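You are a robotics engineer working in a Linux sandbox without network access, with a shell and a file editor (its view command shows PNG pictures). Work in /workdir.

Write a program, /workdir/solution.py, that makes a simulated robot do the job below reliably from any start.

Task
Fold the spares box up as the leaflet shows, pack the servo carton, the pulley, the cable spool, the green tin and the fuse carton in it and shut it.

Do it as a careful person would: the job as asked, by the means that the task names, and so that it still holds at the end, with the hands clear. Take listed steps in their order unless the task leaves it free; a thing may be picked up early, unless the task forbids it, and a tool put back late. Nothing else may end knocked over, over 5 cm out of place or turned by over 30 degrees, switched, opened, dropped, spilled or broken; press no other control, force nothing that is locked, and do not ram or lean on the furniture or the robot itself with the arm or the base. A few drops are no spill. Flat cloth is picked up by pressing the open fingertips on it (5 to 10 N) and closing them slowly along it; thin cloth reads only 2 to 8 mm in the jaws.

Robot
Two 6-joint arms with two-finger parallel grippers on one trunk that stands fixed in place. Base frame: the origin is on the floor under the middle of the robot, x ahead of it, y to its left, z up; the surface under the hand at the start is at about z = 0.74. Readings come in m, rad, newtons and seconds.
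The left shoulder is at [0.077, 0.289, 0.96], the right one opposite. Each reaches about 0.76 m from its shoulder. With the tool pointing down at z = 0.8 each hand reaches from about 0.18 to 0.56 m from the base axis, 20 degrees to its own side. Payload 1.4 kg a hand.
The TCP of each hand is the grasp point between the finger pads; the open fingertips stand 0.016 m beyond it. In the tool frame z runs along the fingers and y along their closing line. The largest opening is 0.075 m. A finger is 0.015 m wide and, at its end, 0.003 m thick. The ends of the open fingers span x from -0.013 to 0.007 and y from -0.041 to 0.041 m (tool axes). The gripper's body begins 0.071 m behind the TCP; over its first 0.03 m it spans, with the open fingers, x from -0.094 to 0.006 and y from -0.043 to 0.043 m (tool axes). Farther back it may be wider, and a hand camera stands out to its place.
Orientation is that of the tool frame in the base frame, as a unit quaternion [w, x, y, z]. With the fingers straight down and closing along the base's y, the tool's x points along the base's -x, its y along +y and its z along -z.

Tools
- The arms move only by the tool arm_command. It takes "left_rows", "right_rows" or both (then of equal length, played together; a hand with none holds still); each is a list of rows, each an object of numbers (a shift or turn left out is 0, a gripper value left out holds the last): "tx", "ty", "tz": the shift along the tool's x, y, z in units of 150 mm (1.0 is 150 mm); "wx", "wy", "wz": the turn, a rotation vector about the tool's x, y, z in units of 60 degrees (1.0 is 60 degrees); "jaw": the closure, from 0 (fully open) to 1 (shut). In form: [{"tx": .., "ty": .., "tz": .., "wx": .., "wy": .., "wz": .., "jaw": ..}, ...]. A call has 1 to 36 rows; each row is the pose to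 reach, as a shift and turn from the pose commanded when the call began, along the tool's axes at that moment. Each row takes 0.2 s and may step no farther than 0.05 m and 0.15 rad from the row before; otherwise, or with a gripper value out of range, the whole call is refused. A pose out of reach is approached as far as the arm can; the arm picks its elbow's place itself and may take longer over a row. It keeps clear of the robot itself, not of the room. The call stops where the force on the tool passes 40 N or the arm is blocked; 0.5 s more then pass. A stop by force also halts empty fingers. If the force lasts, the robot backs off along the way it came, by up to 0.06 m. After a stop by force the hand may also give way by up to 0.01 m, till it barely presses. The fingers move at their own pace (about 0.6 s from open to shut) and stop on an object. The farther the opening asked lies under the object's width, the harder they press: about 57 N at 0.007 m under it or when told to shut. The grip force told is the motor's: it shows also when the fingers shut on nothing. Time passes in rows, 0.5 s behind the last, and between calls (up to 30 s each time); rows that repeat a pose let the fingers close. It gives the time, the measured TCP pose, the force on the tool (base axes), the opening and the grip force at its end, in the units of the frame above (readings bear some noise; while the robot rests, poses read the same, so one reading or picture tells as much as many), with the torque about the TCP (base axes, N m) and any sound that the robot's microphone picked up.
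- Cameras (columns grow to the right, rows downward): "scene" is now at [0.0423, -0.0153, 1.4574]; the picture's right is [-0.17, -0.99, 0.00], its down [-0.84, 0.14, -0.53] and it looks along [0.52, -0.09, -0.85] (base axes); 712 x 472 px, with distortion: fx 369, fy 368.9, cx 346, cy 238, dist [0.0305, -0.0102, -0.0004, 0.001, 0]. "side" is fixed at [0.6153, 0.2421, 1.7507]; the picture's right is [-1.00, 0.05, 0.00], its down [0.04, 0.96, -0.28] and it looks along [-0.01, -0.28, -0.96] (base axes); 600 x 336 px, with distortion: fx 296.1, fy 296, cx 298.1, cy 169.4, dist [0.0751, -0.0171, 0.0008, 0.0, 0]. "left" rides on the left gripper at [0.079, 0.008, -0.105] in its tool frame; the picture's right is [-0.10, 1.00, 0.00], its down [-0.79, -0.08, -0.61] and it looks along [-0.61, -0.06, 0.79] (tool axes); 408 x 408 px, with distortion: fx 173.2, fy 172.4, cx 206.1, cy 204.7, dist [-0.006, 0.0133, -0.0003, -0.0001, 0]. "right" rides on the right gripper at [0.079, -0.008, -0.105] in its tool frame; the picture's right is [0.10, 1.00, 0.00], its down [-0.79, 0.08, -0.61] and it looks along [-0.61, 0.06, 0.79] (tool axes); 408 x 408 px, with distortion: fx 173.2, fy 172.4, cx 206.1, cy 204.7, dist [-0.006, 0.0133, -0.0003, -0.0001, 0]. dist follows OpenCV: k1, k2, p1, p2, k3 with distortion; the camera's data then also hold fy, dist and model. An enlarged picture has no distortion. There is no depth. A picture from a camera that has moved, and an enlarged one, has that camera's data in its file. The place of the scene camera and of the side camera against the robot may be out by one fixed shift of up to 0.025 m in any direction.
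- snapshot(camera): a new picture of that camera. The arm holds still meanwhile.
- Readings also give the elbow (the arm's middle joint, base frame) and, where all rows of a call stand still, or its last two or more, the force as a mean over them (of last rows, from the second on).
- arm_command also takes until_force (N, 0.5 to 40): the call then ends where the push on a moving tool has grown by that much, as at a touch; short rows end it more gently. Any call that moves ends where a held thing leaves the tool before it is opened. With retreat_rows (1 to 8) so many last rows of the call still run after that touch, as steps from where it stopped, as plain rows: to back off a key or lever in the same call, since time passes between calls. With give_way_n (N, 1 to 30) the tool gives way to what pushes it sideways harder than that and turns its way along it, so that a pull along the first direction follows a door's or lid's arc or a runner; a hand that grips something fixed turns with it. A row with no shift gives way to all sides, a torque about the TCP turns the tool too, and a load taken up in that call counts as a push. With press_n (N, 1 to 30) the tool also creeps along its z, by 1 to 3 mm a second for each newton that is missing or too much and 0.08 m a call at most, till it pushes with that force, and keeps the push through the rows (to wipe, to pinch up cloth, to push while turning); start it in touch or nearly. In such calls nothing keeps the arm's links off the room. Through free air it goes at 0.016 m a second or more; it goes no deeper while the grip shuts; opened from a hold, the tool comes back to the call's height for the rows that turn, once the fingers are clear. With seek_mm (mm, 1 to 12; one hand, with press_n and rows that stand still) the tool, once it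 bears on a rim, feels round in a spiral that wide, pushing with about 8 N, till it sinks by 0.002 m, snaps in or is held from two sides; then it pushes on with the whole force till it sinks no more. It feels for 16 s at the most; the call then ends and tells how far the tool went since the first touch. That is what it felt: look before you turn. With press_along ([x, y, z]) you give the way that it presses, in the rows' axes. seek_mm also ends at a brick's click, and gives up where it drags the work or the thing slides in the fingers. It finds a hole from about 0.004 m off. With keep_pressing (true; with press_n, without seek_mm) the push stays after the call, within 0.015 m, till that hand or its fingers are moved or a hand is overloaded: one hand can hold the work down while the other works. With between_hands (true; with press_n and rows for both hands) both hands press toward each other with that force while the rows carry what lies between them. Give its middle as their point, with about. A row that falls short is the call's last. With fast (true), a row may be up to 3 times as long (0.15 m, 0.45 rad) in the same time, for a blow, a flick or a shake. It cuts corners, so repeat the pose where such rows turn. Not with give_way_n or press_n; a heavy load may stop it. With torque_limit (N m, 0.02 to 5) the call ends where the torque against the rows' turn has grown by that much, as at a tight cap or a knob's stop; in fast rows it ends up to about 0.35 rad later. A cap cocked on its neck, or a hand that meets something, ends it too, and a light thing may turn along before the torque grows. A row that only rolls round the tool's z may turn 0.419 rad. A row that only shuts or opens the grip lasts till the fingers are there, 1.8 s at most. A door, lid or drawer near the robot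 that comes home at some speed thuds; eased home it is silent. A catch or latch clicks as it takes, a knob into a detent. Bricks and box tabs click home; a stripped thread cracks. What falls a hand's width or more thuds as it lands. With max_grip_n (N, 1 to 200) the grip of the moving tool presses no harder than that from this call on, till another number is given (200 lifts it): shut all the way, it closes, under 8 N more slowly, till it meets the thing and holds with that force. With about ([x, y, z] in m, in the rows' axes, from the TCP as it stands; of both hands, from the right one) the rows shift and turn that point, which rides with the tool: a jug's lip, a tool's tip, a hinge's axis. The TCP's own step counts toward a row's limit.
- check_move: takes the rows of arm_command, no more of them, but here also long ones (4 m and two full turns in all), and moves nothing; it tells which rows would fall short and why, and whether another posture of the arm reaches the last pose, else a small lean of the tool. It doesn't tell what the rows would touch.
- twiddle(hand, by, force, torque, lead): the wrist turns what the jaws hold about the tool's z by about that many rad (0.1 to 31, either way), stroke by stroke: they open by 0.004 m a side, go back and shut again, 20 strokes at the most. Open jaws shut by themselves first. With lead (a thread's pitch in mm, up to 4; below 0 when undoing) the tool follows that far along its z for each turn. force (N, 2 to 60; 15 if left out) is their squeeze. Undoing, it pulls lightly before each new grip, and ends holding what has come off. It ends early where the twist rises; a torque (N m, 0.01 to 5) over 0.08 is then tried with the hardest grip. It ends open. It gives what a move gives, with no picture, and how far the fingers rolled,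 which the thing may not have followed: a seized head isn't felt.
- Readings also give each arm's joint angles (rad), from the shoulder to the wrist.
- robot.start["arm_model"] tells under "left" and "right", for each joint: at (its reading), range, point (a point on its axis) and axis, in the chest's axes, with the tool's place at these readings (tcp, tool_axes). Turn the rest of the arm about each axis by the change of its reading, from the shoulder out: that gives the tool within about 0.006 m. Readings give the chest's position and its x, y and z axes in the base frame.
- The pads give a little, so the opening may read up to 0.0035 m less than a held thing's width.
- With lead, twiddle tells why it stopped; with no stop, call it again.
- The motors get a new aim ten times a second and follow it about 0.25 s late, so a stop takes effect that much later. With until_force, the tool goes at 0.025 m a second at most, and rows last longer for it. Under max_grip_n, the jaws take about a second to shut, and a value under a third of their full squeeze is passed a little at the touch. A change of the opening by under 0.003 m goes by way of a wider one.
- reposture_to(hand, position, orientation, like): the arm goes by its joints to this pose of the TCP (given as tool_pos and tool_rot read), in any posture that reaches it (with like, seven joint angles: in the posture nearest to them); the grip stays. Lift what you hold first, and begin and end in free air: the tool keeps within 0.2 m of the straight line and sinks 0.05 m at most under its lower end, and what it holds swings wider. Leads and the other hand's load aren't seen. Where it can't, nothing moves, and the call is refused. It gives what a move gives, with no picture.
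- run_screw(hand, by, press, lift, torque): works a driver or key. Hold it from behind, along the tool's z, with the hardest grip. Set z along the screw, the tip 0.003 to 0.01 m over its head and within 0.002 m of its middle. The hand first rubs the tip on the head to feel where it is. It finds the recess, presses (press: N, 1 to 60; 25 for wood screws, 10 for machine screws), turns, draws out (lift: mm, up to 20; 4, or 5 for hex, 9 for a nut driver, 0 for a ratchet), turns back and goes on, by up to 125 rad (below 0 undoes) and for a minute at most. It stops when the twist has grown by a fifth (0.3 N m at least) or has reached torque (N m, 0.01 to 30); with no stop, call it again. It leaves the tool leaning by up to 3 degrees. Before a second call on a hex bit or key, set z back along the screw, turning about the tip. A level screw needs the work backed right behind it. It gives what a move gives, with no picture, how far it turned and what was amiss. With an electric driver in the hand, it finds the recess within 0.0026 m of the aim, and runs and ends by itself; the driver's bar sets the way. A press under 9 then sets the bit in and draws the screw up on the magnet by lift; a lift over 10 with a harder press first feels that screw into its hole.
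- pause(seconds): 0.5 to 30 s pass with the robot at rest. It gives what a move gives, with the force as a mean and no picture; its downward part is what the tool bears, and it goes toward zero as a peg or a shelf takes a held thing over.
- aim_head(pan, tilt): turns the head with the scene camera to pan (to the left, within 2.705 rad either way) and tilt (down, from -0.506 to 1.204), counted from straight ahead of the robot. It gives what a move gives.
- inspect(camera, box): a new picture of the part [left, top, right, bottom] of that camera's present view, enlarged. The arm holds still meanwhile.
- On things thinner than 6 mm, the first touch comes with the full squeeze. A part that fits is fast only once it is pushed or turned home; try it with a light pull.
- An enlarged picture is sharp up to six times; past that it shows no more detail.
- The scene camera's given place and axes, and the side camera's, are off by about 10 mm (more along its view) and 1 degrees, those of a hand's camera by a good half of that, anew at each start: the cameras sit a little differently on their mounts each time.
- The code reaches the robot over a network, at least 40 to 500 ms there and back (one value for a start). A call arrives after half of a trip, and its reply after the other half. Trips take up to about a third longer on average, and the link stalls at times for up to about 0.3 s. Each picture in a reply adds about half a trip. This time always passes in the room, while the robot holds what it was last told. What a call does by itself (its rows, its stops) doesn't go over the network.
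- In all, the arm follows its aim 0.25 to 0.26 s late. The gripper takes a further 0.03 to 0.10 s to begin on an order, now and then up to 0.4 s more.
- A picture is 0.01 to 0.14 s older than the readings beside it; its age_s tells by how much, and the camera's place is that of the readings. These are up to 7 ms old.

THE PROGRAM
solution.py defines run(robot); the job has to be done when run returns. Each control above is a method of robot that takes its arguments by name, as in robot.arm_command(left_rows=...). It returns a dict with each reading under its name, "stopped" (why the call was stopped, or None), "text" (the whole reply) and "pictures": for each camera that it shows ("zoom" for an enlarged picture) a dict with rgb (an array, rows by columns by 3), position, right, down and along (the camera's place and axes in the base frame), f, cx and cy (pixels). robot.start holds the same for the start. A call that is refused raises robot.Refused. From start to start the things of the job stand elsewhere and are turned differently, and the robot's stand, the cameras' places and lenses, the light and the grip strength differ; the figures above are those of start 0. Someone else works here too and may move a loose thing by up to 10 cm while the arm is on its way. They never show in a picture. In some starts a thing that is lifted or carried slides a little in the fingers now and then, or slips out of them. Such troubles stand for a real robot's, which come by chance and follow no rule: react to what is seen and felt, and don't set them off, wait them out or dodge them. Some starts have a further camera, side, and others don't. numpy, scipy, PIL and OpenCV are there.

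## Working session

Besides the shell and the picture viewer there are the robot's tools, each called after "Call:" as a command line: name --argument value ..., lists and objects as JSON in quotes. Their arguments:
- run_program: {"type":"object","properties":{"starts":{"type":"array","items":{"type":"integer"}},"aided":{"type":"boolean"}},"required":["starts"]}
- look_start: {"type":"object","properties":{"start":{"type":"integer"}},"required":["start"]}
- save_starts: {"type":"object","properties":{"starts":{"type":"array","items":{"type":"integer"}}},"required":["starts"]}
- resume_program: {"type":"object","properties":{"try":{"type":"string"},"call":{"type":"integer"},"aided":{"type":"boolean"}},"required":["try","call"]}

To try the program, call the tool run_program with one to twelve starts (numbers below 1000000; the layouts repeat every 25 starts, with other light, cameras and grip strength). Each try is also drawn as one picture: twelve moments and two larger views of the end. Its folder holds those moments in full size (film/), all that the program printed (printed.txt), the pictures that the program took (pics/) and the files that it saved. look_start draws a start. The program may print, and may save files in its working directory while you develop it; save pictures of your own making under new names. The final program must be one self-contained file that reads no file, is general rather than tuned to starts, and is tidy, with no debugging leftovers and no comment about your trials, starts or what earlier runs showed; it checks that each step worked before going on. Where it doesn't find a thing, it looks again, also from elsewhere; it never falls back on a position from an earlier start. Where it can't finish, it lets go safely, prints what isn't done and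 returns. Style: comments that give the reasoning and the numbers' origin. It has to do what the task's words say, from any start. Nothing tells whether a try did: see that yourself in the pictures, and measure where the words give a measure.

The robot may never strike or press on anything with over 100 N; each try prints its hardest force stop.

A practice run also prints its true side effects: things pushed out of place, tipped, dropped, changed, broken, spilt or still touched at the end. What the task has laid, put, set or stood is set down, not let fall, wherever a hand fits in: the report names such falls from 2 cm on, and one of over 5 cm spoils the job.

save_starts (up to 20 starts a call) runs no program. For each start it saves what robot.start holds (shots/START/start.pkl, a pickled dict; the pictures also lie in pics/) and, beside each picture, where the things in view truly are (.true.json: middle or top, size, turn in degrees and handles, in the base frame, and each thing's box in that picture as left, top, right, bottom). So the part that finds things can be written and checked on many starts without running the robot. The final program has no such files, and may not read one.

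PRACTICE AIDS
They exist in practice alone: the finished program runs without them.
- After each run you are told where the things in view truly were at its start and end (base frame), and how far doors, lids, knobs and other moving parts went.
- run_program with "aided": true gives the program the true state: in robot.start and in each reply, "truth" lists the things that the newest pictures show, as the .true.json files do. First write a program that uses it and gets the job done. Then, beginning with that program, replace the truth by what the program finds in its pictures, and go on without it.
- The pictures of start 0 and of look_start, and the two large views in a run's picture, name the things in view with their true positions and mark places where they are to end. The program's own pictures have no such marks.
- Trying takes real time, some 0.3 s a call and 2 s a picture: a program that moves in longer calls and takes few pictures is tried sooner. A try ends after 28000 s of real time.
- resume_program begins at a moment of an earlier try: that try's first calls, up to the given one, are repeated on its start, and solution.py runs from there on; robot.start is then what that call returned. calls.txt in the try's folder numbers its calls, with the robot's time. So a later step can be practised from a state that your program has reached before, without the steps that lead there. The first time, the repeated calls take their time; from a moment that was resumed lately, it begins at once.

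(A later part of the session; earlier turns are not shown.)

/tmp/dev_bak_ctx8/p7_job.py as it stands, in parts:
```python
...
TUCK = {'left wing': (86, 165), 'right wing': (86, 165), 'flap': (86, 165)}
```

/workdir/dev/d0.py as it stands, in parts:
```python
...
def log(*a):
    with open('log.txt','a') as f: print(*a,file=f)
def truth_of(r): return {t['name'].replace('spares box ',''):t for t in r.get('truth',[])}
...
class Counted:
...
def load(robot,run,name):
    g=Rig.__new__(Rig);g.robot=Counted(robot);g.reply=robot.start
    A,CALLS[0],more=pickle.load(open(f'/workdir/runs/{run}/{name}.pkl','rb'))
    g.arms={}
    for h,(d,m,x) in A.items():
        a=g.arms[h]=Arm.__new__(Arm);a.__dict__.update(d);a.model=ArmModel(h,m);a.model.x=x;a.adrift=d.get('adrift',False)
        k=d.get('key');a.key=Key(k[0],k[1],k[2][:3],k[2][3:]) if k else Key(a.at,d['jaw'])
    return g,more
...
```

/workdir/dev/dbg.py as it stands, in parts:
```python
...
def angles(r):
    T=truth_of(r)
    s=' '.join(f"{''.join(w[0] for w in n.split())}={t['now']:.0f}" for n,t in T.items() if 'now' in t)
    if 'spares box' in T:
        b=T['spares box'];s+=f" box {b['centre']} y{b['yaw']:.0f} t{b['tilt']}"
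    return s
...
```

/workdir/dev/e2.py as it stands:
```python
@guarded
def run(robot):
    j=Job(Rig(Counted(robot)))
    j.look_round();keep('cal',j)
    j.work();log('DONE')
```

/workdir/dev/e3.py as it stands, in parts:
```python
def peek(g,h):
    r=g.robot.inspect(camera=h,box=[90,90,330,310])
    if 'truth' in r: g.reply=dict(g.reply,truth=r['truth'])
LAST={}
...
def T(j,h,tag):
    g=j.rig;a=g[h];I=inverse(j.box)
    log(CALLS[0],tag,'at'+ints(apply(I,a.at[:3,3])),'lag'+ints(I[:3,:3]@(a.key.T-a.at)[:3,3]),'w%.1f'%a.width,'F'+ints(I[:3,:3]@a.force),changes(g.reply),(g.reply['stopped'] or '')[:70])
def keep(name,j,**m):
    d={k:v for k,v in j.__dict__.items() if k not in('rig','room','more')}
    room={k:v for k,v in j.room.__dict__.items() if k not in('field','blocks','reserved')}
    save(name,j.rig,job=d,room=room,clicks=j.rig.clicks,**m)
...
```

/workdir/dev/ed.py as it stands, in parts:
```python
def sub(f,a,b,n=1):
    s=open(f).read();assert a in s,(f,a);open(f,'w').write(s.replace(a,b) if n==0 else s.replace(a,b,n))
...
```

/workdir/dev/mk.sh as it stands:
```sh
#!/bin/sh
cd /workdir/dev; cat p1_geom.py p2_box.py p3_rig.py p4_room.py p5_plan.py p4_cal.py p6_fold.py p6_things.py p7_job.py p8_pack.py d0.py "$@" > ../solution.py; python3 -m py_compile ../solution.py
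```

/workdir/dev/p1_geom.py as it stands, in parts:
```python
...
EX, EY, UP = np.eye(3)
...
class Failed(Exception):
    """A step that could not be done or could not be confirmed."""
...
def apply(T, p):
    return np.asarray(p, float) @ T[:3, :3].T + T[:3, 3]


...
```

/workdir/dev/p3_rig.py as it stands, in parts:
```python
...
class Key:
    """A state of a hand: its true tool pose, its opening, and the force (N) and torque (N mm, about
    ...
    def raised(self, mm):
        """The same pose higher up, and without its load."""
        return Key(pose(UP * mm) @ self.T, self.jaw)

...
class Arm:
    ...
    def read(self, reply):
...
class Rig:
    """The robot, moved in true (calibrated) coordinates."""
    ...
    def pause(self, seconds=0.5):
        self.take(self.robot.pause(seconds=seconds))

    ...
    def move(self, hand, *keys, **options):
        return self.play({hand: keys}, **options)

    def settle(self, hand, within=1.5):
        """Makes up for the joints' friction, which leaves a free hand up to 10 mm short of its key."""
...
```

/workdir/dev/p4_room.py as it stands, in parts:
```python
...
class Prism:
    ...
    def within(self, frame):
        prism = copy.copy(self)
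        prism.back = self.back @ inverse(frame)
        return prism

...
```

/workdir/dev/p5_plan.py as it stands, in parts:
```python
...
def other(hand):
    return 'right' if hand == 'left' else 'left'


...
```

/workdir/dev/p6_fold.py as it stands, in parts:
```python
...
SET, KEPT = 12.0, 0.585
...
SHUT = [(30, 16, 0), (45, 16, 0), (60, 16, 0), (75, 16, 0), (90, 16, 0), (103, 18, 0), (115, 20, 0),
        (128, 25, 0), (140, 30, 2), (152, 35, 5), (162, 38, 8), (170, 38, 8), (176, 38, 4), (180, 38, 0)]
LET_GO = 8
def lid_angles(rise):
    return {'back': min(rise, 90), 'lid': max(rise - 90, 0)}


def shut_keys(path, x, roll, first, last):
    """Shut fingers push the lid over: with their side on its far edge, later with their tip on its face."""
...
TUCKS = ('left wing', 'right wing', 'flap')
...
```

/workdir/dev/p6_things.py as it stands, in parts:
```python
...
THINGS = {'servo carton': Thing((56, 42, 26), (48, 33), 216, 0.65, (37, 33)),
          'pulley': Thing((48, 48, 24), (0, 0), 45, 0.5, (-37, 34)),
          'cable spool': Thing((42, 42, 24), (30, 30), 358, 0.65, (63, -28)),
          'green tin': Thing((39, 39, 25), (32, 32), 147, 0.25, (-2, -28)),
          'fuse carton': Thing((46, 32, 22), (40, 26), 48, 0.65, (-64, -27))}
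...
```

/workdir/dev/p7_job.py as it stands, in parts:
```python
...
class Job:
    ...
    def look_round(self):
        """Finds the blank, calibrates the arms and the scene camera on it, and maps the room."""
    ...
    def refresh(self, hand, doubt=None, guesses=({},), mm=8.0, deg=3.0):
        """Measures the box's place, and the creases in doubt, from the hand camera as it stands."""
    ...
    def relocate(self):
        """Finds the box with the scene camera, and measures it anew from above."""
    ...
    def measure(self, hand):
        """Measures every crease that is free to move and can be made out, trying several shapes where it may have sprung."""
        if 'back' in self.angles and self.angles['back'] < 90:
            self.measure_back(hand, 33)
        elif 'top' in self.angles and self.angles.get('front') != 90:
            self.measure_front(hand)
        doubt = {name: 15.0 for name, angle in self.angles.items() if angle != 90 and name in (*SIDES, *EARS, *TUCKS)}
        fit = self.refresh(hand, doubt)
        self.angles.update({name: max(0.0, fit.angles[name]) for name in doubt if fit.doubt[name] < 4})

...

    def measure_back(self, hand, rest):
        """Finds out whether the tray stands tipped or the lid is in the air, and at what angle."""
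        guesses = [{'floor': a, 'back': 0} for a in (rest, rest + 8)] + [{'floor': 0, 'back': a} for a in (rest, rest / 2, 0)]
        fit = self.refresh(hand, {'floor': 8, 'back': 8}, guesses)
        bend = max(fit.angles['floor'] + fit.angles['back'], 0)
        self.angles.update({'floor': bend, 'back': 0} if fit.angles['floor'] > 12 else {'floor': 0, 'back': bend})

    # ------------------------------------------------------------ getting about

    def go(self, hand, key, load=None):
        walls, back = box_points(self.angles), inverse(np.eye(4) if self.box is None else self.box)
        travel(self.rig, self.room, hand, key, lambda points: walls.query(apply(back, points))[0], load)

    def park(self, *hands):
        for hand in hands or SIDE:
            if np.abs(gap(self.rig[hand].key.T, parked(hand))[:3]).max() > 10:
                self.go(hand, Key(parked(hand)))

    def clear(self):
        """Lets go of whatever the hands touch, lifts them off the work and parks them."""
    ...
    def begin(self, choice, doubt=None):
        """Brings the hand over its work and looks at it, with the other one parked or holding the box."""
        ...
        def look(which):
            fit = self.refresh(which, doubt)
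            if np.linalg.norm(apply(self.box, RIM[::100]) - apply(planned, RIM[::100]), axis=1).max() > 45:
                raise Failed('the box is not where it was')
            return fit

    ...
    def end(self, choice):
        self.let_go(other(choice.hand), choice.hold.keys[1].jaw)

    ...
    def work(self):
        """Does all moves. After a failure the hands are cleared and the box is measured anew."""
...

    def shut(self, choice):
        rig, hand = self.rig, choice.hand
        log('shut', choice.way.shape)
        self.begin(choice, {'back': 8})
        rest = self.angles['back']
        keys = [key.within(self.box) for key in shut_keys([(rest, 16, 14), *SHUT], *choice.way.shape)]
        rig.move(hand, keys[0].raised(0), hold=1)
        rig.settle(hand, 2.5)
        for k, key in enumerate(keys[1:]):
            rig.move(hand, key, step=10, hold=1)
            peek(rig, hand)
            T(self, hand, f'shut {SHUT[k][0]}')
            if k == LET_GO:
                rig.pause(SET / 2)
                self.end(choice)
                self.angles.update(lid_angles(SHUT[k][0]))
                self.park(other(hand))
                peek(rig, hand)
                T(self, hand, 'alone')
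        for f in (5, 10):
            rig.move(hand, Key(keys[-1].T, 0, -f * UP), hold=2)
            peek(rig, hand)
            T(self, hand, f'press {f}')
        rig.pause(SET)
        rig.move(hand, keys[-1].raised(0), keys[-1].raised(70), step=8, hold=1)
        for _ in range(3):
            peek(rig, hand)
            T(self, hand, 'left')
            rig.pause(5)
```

```bash
cd /workdir; python3 - <<'E'
import json,glob
f=sorted(glob.glob('shots/16/**/*.true.json',recursive=True))
print(f)
d=json.load(open([x for x in f if 'scene' in x][0]))
for t in (d if isinstance(d,list) else d.get('things',d)):
    print({k:v for k,v in t.items() if k not in('box','picture_box')} if isinstance(t,dict) else t)
E
ls -la --time-style=full-iso runs | tail -22; ls dev/*.png; ls runs/056_start17 runs/056_start17/film; tail -30 runs/056_start17/log.txt | cut -c1-200
```

```text
['shots/16/pics/000_left.true.json', 'shots/16/pics/000_right.true.json', 'shots/16/pics/000_scene.true.json', 'shots/16/pics/000_side.true.json']
{'name': 'spares box', 'centre': [0.343, 0.111, 0.741], 'size': [0.223, 0.153, 0.003], 'yaw': -84.0, 'tilt': 0, 'foot_top_z': [0.74, 0.743]}
{'name': 'servo carton', 'centre': [0.406, 0.399, 0.757], 'size': [0.056, 0.042, 0.026], 'yaw': 139.0, 'tilt': 0, 'foot_top_z': [0.744, 0.77]}
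{'name': 'spares box inside', 'top': [0.345, 0.112, 0.743], 'size': [0.196, 0.116], 'yaw': -84.0}
{'name': 'pulley', 'centre': [0.334, 0.469, 0.756], 'size': [0.048, 0.048, 0.024], 'yaw': 139.0, 'tilt': 0, 'foot_top_z': [0.744, 0.768]}
{'name': 'cable spool', 'centre': [0.473, 0.474, 0.756], 'size': [0.042, 0.042, 0.024], 'yaw': 139.0, 'tilt': 0, 'foot_top_z': [0.744, 0.768]}
{'name': 'green tin', 'centre': [0.412, 0.559, 0.756], 'size': [0.039, 0.039, 0.025], 'yaw': 139.0, 'tilt': 0, 'foot_top_z': [0.744, 0.769]}
{'name': 'fuse carton', 'centre': [0.526, 0.551, 0.755], 'size': [0.046, 0.032, 0.022], 'yaw': 139.0, 'tilt': 0, 'foot_top_z': [0.744, 0.766]}
{'name': 'spares box right front ear', 'centre': [0.257, -0.033, 0.741], 'handles': [[0.234, -0.031, 0.741]], 'moves': 'turns', 'axis': [-0.11, 0.99, 0.0], 'pivot': [0.285, -0.031, 0.741], 'now': -0.0, 'shut_open': [90.0, 0.0]}
{'name': 'spares box front wall', 'centre': [0.244, 0.1, 0.741], 'moves': 'turns', 'axis': [-0.11, 0.99, 0.0], 'pivot': [0.267, 0.103, 0.741], 'now': -0.0, 'shut_open': [90.0, 0.0]}
{'name': 'spares box wall top', 'centre': [0.219, 0.098, 0.741], 'moves': 'turns', 'axis': [-0.11, 0.99, 0.0], 'pivot': [0.222, 0.098, 0.741], 'now': -0.0, 'shut_open': [90.0, 0.0]}
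{'name': 'spares box inner wall', 'centre': [0.193, 0.095, 0.741], 'handles': [[0.179, 0.093, 0.741]], 'moves': 'turns', 'axis': [-0.11, 0.99, 0.0], 'pivot': [0.215, 0.097, 0.741], 'now': -0.0, 'shut_open': [90.0, 0.0]}
{'name': 'spares box right side', 'centre': [0.358, -0.022, 0.741], 'moves': 'turns', 'axis': [-0.99, -0.11, 0.0], 'pivot': [0.355, 0.001, 0.741], 'now': 0.0, 'shut_open': [90.0, 0.0]}
{'name': 'spares tray', 'centre': [0.432, 0.503, 0.746], 'size': [0.22, 0.3, 0.012], 'yaw': 139.0, 'tilt': 0, 'foot_top_z': [0.74, 0.752]}
{'name': 'spares box left side', 'centre': [0.328, 0.245, 0.741], 'moves': 'turns', 'axis': [0.99, 0.11, 0.0], 'pivot': [0.331, 0.222, 0.741], 'now': 0.0, 'shut_open': [90.0, 0.0]}
{'name': 'spares box right back ear', 'centre': [0.456, -0.011, 0.741], 'handles': [[0.474, -0.005, 0.741]], 'moves': 'turns', 'axis': [0.11, -0.99, 0.0], 'pivot': [0.431, -0.015, 0.741], 'now': 0.0, 'shut_open': [90.0, 0.0]}
{'name': 'spares box back wall', 'centre': [0.442, 0.122, 0.741], 'moves': 'turns', 'axis': [0.11, -0.99, 0.0], 'pivot': [0.419, 0.12, 0.741], 'now': -0.0, 'shut_open': [90.0, 0.0]}
drwxr-xr-x  4 agent agent 4096 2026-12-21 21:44:07.433281329 +0000 054_start2
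drwxr-xr-x  4 agent agent 4096 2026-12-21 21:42:00.541276956 +0000 054_start6
drwxr-xr-x  4 agent agent 4096 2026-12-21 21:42:05.669277132 +0000 054_start9
drwxr-xr-x  4 agent agent 4096 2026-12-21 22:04:22.049323190 +0000 055_start16
drwxr-xr-x  4 agent agent 4096 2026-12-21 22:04:47.397324063 +0000 055_start6
drwxr-xr-x  4 agent agent 4096 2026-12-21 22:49:22.653416264 +0000 056_start11
drwxr-xr-x  4 agent agent 4096 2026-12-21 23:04:15.717447043 +0000 056_start14
drwxr-xr-x  4 agent agent 4096 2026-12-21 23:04:15.201447025 +0000 056_start15
drwxr-xr-x  4 agent agent 4096 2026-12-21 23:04:45.293448063 +0000 056_start16
drwxr-xr-x  4 agent agent 4096 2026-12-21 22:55:39.165429241 +0000 056_start17
drwxr-xr-x  4 agent agent 4096 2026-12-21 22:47:35.597412575 +0000 056_start19
drwxr-xr-x  4 agent agent 4096 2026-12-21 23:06:53.421452478 +0000 056_start20
drwxr-xr-x  4 agent agent 4096 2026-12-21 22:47:50.297413081 +0000 056_start21
drwxr-xr-x  4 agent agent 4096 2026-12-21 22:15:05.925345381 +0000 056_start6
drwxr-xr-x  4 agent agent 4096 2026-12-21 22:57:58.381434039 +0000 056_start9
drwxr-xr-x  4 agent agent 4096 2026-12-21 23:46:28.529534335 +0000 057_start17
drwxr-xr-x  4 agent agent 4096 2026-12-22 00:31:35.921627643 +0000 058_start0
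drwxr-xr-x  4 agent agent 4096 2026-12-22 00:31:31.701627498 +0000 058_start21
drwxr-xr-x  4 agent agent 4096 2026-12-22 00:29:41.893623714 +0000 058_start37
drwxr-xr-x  4 agent agent 4096 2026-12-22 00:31:38.513627733 +0000 058_start41
drwxr-xr-x  4 agent agent 4096 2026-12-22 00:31:22.385627177 +0000 058_start6
drwxr-xr-x  4 agent agent 4096 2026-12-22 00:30:16.225624897 +0000 058_start9
dev/a.png
dev/b.png
dev/m0.png
dev/m1.png
dev/m18.png
dev/m9.png
dev/rect.png
runs/056_start17:
cal.pkl
calls.txt
film
film.png
log.txt
ph0.pkl
ph1.pkl
ph2.pkl
ph3.pkl
ph5.pkl
ph6.pkl
ph7.pkl
ph8.pkl
pics
printed.txt
solution.py

runs/056_start17/film:
00_0s.png
01_36s.png
02_70s.png
03_106s.png
04_158s.png
05_258s.png
06_393s.png
07_567s.png
08_808s.png
09_963s.png
10_1126s.png
11_1298s.png
   box [401.6  52.7] -20.2
== lid left 10 cost 0.0 (2.7, 30.0) t 1189
shut (0, -90, array([0., 0., 0.]), array([0., 0., 0.]))
   fit right 257 0.96 dz-1.6 rbe96(3) b37(2) lw76(4) rw74(5)
   box [401.5  59.6] -19.7
408 holds at(-115 -39 17) lag(4 4 3) w2.1 F(1 1 15) box (406 65 741 -19 0) 
   fit left 476 0.96 dz-0.4 b32(0) lw78(1) rw76(1) f85(0)
   box [399.   56.6] -21.3
414 shut 30 at(-3 244 72) lag(3 2 7) w0.6 F(1 -1 0)  
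416 shut 45 at(-3 212 113) lag(3 4 6) w0.6 F(-0 2 0)  
418 shut 60 at(-2 172 143) lag(2 5 6) w0.6 F(1 0 -2) l=4 
420 shut 75 at(-2 125 163) lag(2 6 6) w0.6 F(-1 1 -1) l=6 
422 shut 90 at(-2 79 170) lag(2 4 6) w0.6 F(2 1 1)  
424 shut 103 at(-3 50 166) lag(3 3 4) w0.6 F(1 1 1) l=14 
426 shut 115 at(-3 28 160) lag(3 1 1) w0.6 F(-1 1 -0) l=24 
430 alone at(-3 26 159) lag(3 4 1) w0.6 F(-1 0 1) l=12 bw=56 lbe=88 box (347 -56 741 -28 0) 
432 shut 128 at(-4 5 140) lag(4 4 1) w0.6 F(0 -0 0) box (340 -74 741 -27 0) 
434 shut 140 at(-3 -6 119) lag(3 2 2) w0.6 F(0 0 1) box (335 -86 741 -27 0) 
436 shut 152 at(-5 -12 96) lag(5 1 4) w0.6 F(-3 -0 1) bw=51 box (328 -109 741 -25 0) 
438 shut 162 at(-5 -12 76) lag(5 -1 5) w0.6 F(-2 -0 1) l=10 bw=42 box (319 -135 741 -24 0) 
440 shut 170 at(-5 -16 61) lag(5 -2 5) w0.6 F(1 1 1)  
442 shut 176 at(-4 -22 50) lag(4 -3 5) w0.6 F(0 1 1) bw=40 box (316 -147 741 -23 0) 
444 shut 180 at(-7 -26 40) lag(7 -5 7) w0.6 F(-0 1 1) box (314 -161 741 -22 0) 
446 press 5 at(-10 -23 34) lag(10 -7 14) w0.6 F(-0 -0 0)  
448 press 10 at(-20 -19 22) lag(20 -12 26) w0.6 F(-0 0 1) lf=87 bw=38 box (315 -166 746 -20 4) 
451 left at(-4 -28 110) lag(4 -2 8) w0.6 F(0 -0 -1) lf=85 box (314 -166 741 -20 0) 
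453 left at(-4 -29 110) lag(4 -2 7) w0.6 F(0 0 -0)  
455 left at(-4 -29 111) lag(4 -2 7) w0.6 F(0 0 -0)  
saved ph8 after call 456
DONE
```

```bash
cd /workdir; python3 - <<'E'
import json,glob
seen={}
for f in sorted(glob.glob('shots/*/pics/*.true.json')):
    d=json.load(open(f))
    for t in (d if isinstance(d,list) else d.get('things',d)):
        seen.setdefault(t['name'],t)
for n,t in seen.items():
    if any(w in n for w in('lid','wing','flap','tuck','leaflet')): print(t)
print(list(seen))
E
ls runs/058_start41 runs/058_start41/pics | head -30; cat runs/058_start41/calls.txt | tail -3; cat runs/056_start17/printed.txt | tail; grep -n leaflet -r dev/*.py | head -3; ls runs | head -5
```

```text
{'name': 'spares box left lid wing', 'centre': [0.499, -0.275, 0.741], 'handles': [[0.515, -0.276, 0.741]], 'moves': 'turns', 'axis': [0.62, -0.78, 0.0], 'pivot': [0.484, -0.284, 0.741], 'now': 0.0, 'shut_open': [90.0, 0.0], 'box': [61, 186, 88, 216]}
{'name': 'spares box lid', 'centre': [0.4, -0.35, 0.741], 'moves': 'turns', 'axis': [-0.78, -0.62, 0.0], 'pivot': [0.356, -0.294, 0.741], 'now': 0.0, 'shut_open': [90.0, 0.0], 'box': [-1, 133, 81, 212]}
{'name': 'spares box right lid wing', 'centre': [0.257, -0.348, 0.741], 'handles': [[0.246, -0.359, 0.741]], 'moves': 'turns', 'axis': [-0.09, 1.0, 0.0], 'pivot': [0.273, -0.344, 0.741], 'now': 0.0, 'shut_open': [90.0, 0.0]}
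['spares box', 'servo carton', 'spares box inside', 'pulley', 'cable spool', 'green tin', 'fuse carton', 'spares box front wall', 'spares box wall top', 'spares box right front ear', 'spares box inner wall', 'spares box right side', 'spares box back wall', 'spares box right back ear', 'spares box left front ear', 'spares box left side', 'spares box left back ear', 'spares box left lid wing', 'spares box lid', 'spares tray', 'spares box right lid wing']
runs/058_start41:
cable_spool.pkl
cal.pkl
calls.txt
film
film.png
fuse_carton.pkl
green_tin.pkl
log.txt
pics
printed.txt
pulley.pkl
servo_carton.pkl
solution.py
things.pkl
tray.pkl

runs/058_start41/pics:
000_left.json
000_left.png
000_right.json
000_right.png
000_scene.json
000_scene.png
000_side.json
000_side.png
002_scene.json
002_scene.png
004_scene.json
004_scene.png
130 325.1 s arm_command
131 328.8 s arm_command
132 329.2 s inspect
dev/p4_room.py:127:    things are taken to rise steeply from their outline, as the leaning leaflet does, and beyond the
dev/p7_job.py:222:        """The moves that are left, in the leaflet's order; those of one group may go in any order."""
003_start9
004_start18
005_start18
006_start17
007_start14
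```

```bash
cd /workdir/dev; cat p4_room.py; sed -n 283,310p p5_plan.py
```

```text
# ---------------------------------------------------------------- the room
# Maps of the table top have 5 mm cells, with x down the rows and y along the columns.

CELL, MAP_CORNER = 5.0, np.array([-100.0, -800.0])
CELLS = MAP_CORNER + CELL * np.stack(np.mgrid[:240, :320], -1)
TRAY, TRAY_FLOOR, TRAY_RIM = np.array([220.0, 300.0]), 4.0, 12.0
# The robot's shoulder plate, its trunk and the arms' feet, as lowest and highest corners. They are as
# large as check_move takes them to be.
BODY = np.array([[[-100.0, -440, 785], [168, 440, 895]], [[-100, -120, 0], [110, 120, 1500]],
                 [[-100, 235, 850], [130, 350, 1030]], [[-100, -350, 850], [130, -235, 1030]]])


def from_body(points):
    return np.min([np.linalg.norm(points - np.clip(points, low, high), axis=-1) for low, high in BODY], axis=0)


def at_height(xy, z=TABLE_Z):
    return np.concatenate([xy, np.full(np.shape(xy)[:-1] + (1,), z)], -1)


def on_map(values, points):
    return sample(values, ((points[..., :2] - MAP_CORNER) / CELL)[..., ::-1])


def from_above(picture, camera, image, xy=CELLS, z=TABLE_Z):
    """An image of this picture's size, redrawn for places on a level plane; 0 where they are out of view."""
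    X = apply(inverse(camera), at_height(xy, z))
    uv = np.where(X[..., 2:] > 1, picture.pixels(X), -9).astype('f4')
    return cv2.remap(image, uv[..., 0], uv[..., 1], cv2.INTER_LINEAR)


def onto_plane(picture, camera, flat, z=TABLE_Z):
    """Where the rays through flat pixels meet a level plane; rays that miss it end far away."""
    rays = np.c_[(flat - picture.centre) / picture.f, np.ones(len(flat))] @ camera[:3, :3].T
    return camera[:3, 3] + rays * ((z - camera[2, 3]) / np.minimum(rays[:, 2:], -1e-3))


def shadow(camera, box, angles):
    """The map of what the box covers as seen from a camera."""
    mask, poses = np.zeros(CELLS.shape[:2], np.uint8), panel_poses(angles)
    for name, panel in PANELS.items():
        rays = apply(box @ poses[name], mid_plane(panel[3])) - camera[:3, 3]
        xy = camera[:2, 3] + rays[:, :2] * (TABLE_Z - camera[2, 3]) / rays[:, 2:]
        cv2.fillPoly(mask, [np.round((xy - MAP_CORNER)[:, ::-1] / CELL * 8).astype(np.int32)], 1, shift=3)
    return mask


def grown(mask, mm):
    return distance_transform_edt(mask == 0) * CELL <= mm


def best_match(evidence, shapes, middle, reach):
    """Slides each shape (a map around 'middle') over the evidence, which is to be high inside it and low
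    in a 15 mm rim. Returns the best shape's number, its shift and its score (1 is perfect)."""
    best = None
    for k, shape in enumerate(shapes):
        rim = grown(shape, 15) & (shape == 0)
        kernel = shape / shape.sum() * 0.6 - rim / rim.sum() * 0.4
        scores = np.fft.irfft2(np.fft.rfft2(evidence) * np.conj(np.fft.rfft2(kernel)))
        scores = np.roll(scores, np.round((middle - MAP_CORNER) / CELL).astype(int), (0, 1))
        scores[np.linalg.norm(CELLS - middle, axis=-1) > reach] = -1
        if best is None or scores.max() > best[2]:
            best = k, CELLS.reshape(-1, 2)[scores.argmax()] - np.round(middle / CELL) * CELL, float(scores.max())
    return best


def level_play(camera, mm, deg):
    """The covariance of a camera's pose in the box frame when the box may have slid and turned so far."""
    slide = jacobian(lambda v: gap(camera, pose([*v[:2], 0], rot(UP, v[2])) @ camera), np.zeros(3), [0.01] * 3)[1]
    return slide @ np.diag([mm ** 2, mm ** 2, deg ** 2]) @ slide.T


def search_box(picture, camera, angles, near=None):
    """The box's rough pose in a picture: anywhere, or within 160 mm and 45 degrees of where it was."""
    warmth = picture.warmth()
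    if warmth is None:
        return None
    warmth = from_above(picture, camera, warmth)
    evidence = np.clip(1 - 2 * np.abs(warmth - 1), 0, 1) - np.clip(-1.5 * warmth, 0, 1)
    middle, yaws = (np.array([450.0, 0]), np.arange(-180, 180, 4)) if near is None else (near[:2, 3], yaw_of(near) + np.arange(-45, 46, 3))
    k, shift, score = best_match(evidence, [shadow(camera, on_table(*middle, yaw), angles) for yaw in yaws], middle, 450 if near is None else 160)
    return on_table(*(middle + shift), yaws[k]) if score > 0.3 else None


def match_tray(evidence, middle, yaws, reach):
    shapes = [(np.abs((CELLS - middle) @ rot(UP, yaw)[:2, :2]) < TRAY / 2).all(-1) for yaw in yaws]
    k, shift, score = best_match(evidence, shapes, middle, reach)
    return on_table(*(middle + shift), yaws[k]) if score > 0.6 else None


def find_tray(picture, camera, near):
    """The tray's pose within 130 mm and 40 degrees of where it was, as what isn't blue there; or None."""
    tint = picture.tint()
    if (tint < -0.12).sum() < 300:
        return None
    evidence = from_above(picture, camera, np.clip(1.5 - 2.5 * tint / np.median(tint[tint < -0.12]), -1, 1), z=TABLE_Z + TRAY_RIM / 2)
    return match_tray(evidence, np.round(near[:2, 3] / CELL) * CELL, yaw_of(near) + np.arange(-40, 41, 2), 130)


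class Prism:
    """An upright block whose outline is a rectangle with round corners."""

    def __init__(self, T, size, top, corner=0.0):
        self.back, self.half, self.top, self.corner = inverse(T), np.divide(size, 2) - corner, top, corner

    def within(self, frame):
        prism = copy.copy(self)
        prism.back = self.back @ inverse(frame)
        return prism

    def distance(self, points):
        p = apply(self.back, points)
        x, y, above = np.abs(p[..., 0]) - self.half[0], np.abs(p[..., 1]) - self.half[1], p[..., 2] - self.top
        beside = np.hypot(np.maximum(x, 0), np.maximum(y, 0)) + np.minimum(np.maximum(x, y), 0) - self.corner
        return np.hypot(np.maximum(beside, 0), np.maximum(above, 0)) + np.minimum(np.maximum(beside, above), 0)


def loaded_tray(T):
    return Prism(T, TRAY, 30.0, 10.0)


class Room:
    """What stands around the work, from scene pictures of the flat blank with the arms in different places.

    Whatever isn't blue table or box in any of them is an obstacle. The tray with its load is low. Other
    things are taken to rise steeply from their outline, as the leaning leaflet does, and beyond the
    table's far left edges there may be a wall.
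    """

    def __init__(self, pictures, camera, box, doubt=0.0):
        free = shadow(camera, box, {}) > 0
        near_box = grown(free, 10)
        for picture in pictures:
            warmth = picture.warmth()
            if warmth is not None:
                free |= from_above(picture, camera, warmth) < -0.5
        blue = free & ~near_box
        labels = cv2.connectedComponents(cv2.morphologyEx((free | near_box).astype('u1'), cv2.MORPH_OPEN, np.ones((3, 3))))[1]
        free = labels == np.bincount(labels[near_box]).argmax()
        free = cv2.morphologyEx(free.astype('u1'), cv2.MORPH_CLOSE, np.ones((3, 3))) > 0
        hull = cv2.convexHull(np.argwhere(free & blue)[:, ::-1].astype(np.int32))
        table = cv2.fillConvexPoly(np.zeros(free.shape, 'u1'), hull, 1) > 0
        self.support = (distance_transform_edt(table) - distance_transform_edt(~table)) * CELL
        beyond = np.any([on_map(self.support, CELLS * part) > 10 for part in np.arange(0.2, 1, 0.02)], axis=0) & ~table
        blocked = ~free & (table | beyond) & (CELLS[..., 0] > 215)

        self.tray = match_tray((blocked & table) - 1.0 * free, np.array([500.0, 0]), np.arange(0, 180, 3), 700)
        self.blocks, self.reserved = [] if self.tray is None else [loaded_tray(self.tray)], []
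        for block in self.blocks:
            blocked &= block.distance(at_height(CELLS)) > 28
        blocked = grown(blocked, doubt)
        self.height = np.where(blocked, 60 + 2.5 * CELL * distance_transform_edt(blocked), -1.0)
        self.height[grown(beyond & (CELLS[..., 1] > 0), doubt)] = 1000
        self.raise_field()

    def raise_field(self):
        free = np.arange(0, 600, 10.0) > self.height[..., None]
        depth = CELL * distance_transform_edt(self.height > 0)[..., None]
        self.field = np.where(free, distance_transform_edt(free, (CELL, CELL, 10.0)) - CELL / 2, CELL / 2 - depth).astype('f4')

    def having(self, blocks=None, reserved=None):
        """The same room with other blocks for the tray, or with other space that the box has to keep out of."""
        room = copy.copy(self)
        room.blocks = self.blocks if blocks is None else blocks
        room.reserved = self.reserved if reserved is None else reserved
        return room

    def distance(self, points):
        """How far points are from the things on the table and from the robot's own body."""
        index = (points - [*MAP_CORNER, TABLE_Z]) / [CELL, CELL, 10.0]
        gaps = map_coordinates(self.field, np.moveaxis(index, -1, 0), order=1, mode='nearest')
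        return np.min([gaps, from_body(points) - 8, *(block.distance(points) for block in self.blocks)], axis=0)

    def margin(self, balls):
        """The room that an arm has; the balls stand about 8 mm proud of the parts that they cover."""
        return (np.minimum(balls[..., 2] - TABLE_Z, self.distance(balls)) + 8 - RADII).min(-1)

    def shuffled(self, failures):
        """Upsets the order of the ways after a failure, so that the same one isn't tried over and over."""
        rng = np.random.default_rng(failures)
        for ways in filter(None, (self.ways, self.holds)):
            ways.cost = ways.cost + rng.uniform(0, 3 * failures, len(ways.cost))
        return self

    def choose(self, rig, room, box):
        margin = box_margin(room, box, self.points)
        choice = choose(rig, room, box, self.ways, self.holds) if margin > 0 else None
        if choice:
            choice.score -= (AMPLE - margin) / 3
        return choice

    def hopes(self, rig, room, boxes):
        """What the score can be at best at each box pose, from the joints' ranges alone."""
        margin, hopes = box_margin(room, boxes, self.points), np.full(len(boxes), -np.inf)
        fits = margin > 0
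        for hand in SIDE if fits.any() else ():
            scores = self.ways.scores(rig[hand].model, None, boxes[fits])
            if self.holds:
                scores = np.minimum(scores, self.holds.scores(rig[other(hand)].model, None, boxes[fits]))
            hopes[fits] = np.maximum(hopes[fits], scores)
        return hopes - (AMPLE - margin) / 3


class Slides:
```

```bash
cd /workdir/dev; cat ed.py; python3 - <<'E'
from ed import *
sub('p7_job.py',"""        if 'back' in self.angles and self.angles['back'] < 90:
            self.measure_back(hand, 33)""","""        if 'lid' in self.angles:
            self.measure_lid(hand)
        elif 'back' in self.angles:
            self.measure_back(hand, 33)""")
sub('p7_job.py',"""    # ------------------------------------------------------------ getting about
""","""    def measure_lid(self, hand):
        shapes = ((33, 0), (45, 25), (53, 53), (65, 70), (80, 85), (89, 89))
        fit = self.refresh(hand, {'back': 10, 'lid': 10}, [{'back': back, 'lid': lid} for back, lid in shapes])
        self.angles.update({name: max(0.0, fit.angles[name]) for name in ('back', 'lid')})

    # ------------------------------------------------------------ getting about
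""")
s=open('p7_job.py').read()
i=s.index("    def shut(self, choice):")
s=s[:i]+'''    def shut(self, choice):
        rig, hand = self.rig, choice.hand
        tries = self.failures.get('lid', 0)
        path = [(rise, inset, behind * (1, 1.8, 0.2, 1)[tries]) for rise, inset, behind in SHUT]
        log('shut', choice.way.shape, {k: round(v) for k, v in self.angles.items() if v != 90})
        self.begin(choice, {'back': 8})
        rest = min(self.angles['back'], 33)
        self.angles.setdefault('lid', 0.0)
        keys = [key.within(self.box) for key in shut_keys([(rest, 16, 14), *path], *choice.way.shape)]
        rig.move(hand, keys[0].raised(0), hold=1)
        rig.settle(hand, 2.5)
        for k, key in enumerate(keys[1:]):
            rig.move(hand, key, step=10, hold=1)
            if k > 5:
                watch(self, hand)
            T(self, hand, f'shut {SHUT[k][0]}')
            if k == LET_GO:
                rig.pause(SET / 2)
                self.end(choice)
                self.angles.update(lid_angles(SHUT[k][0]))
                self.park(other(hand))
                watch(self, hand)
                T(self, hand, 'alone')
        for f in (5, 10):
            rig.move(hand, Key(keys[-1].T, 0, -f * UP), hold=2)
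            watch(self, hand)
            T(self, hand, f'press {f}')
        rig.pause(SET)
        for up in (0, 8, 20, 70):
            rig.move(hand, keys[-1].raised(up), step=8, hold=1)
            watch(self, hand)
            T(self, hand, f'up {up}')
        self.angles.update(back=53, lid=53)
        rig.move(hand, keys[-1].raised(150), hold=1)
        for _ in range(2):
            rig.pause(8)
            watch(self, hand)
            T(self, hand, 'left')
        if LAST.get('spares box lid', LAST.get('lid', 0)) + LAST.get('back wall', 0) < 172:
            raise Failed('the lid sprang open')
'''
open('p7_job.py','w').write(s)
open('e2.py','w').write('''
def watch(j,h):
    look(j.rig,'scene',apply(j.box,[0,20,60]),260)
    t=truth_of(j.rig.reply)
    if 'lid' not in t or 'back wall' not in t: peek(j.rig,h)
_ps=plan_step
VAR=[]
def plan_step(name,angles):
    if name=='floor' or not VAR: pass
    return _ps(name,angles)
_do=Job.do
def do(self,choice):
    if self.move in TUCKS and not VAR:
        f='/workdir/dev/counter.txt'
        try:
            n=len(open(f).read());open(f,'a').write('x')
        except Exception: n=int(abs(self.box[0,3]))
        VAR.append(n%3)
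        w,fl=[((86,165),(92,170)),((74,150),(80,150)),((64,128),(70,132))][n%3]
        TUCK.update({'left wing':w,'right wing':w,'flap':fl});log('== VARIANT',n%3)
    return _do(self,choice)
Job.do=do
@guarded
def run(robot):
    j=Job(Rig(Counted(robot)))
    j.look_round();keep('cal',j)
    try: j.work()
    except Failed as f:
        if j.move not in (*THINGS,'things','tray'): raise
        log('FAILED packing given up')
        j.done|={*THINGS,'things','tray'};j.clear();j.relocate();j.work()
    log('DONE')
''')
E
rm -f counter.txt; touch counter.txt; chmod 666 counter.txt; ./mk.sh e3.py e2.py; grep -n "def look" -A6 d0.py | head
```

```text
def sub(f,a,b,n=1):
    s=open(f).read();assert a in s,(f,a);open(f,'w').write(s.replace(a,b) if n==0 else s.replace(a,b,n))
def between(f,a,b,new):
    """replace from the start of a up to (not including) b"""
    s=open(f).read();i=s.index(a);j=s.index(b,i) if b else len(s);open(f,'w').write(s[:i]+new+s[j:])
32:def look(g,cam,p,size):
33-    if cam not in CAMS: CAMS[cam]=g.picture(cam)
34-    c=CAMS[cam];X=apply(inverse(c.told),p);u,v=c.pixels(X);k=size/2/X[2]*c.f[0];W,H=c.size;a=k*W/H
35-    r=g.robot.inspect(camera=cam,box=[int(max(0,u-a)),int(max(0,v-k)),int(min(W,u+a)),int(min(H,v+k))])
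36-    if 'truth' in r: g.reply=dict(g.reply,truth=r['truth'])
37-def save(name,g,**more):
38-    pickle.dump(({h:(dict(a.__dict__,model=None,key=(a.key.T,a.key.jaw,a.key.load)),a.model.mount,a.model.x) for h,a in g.arms.items()},CALLS[0],more),open(f'{name}.pkl','wb'));log('saved',name,'after call',CALLS[0])
```

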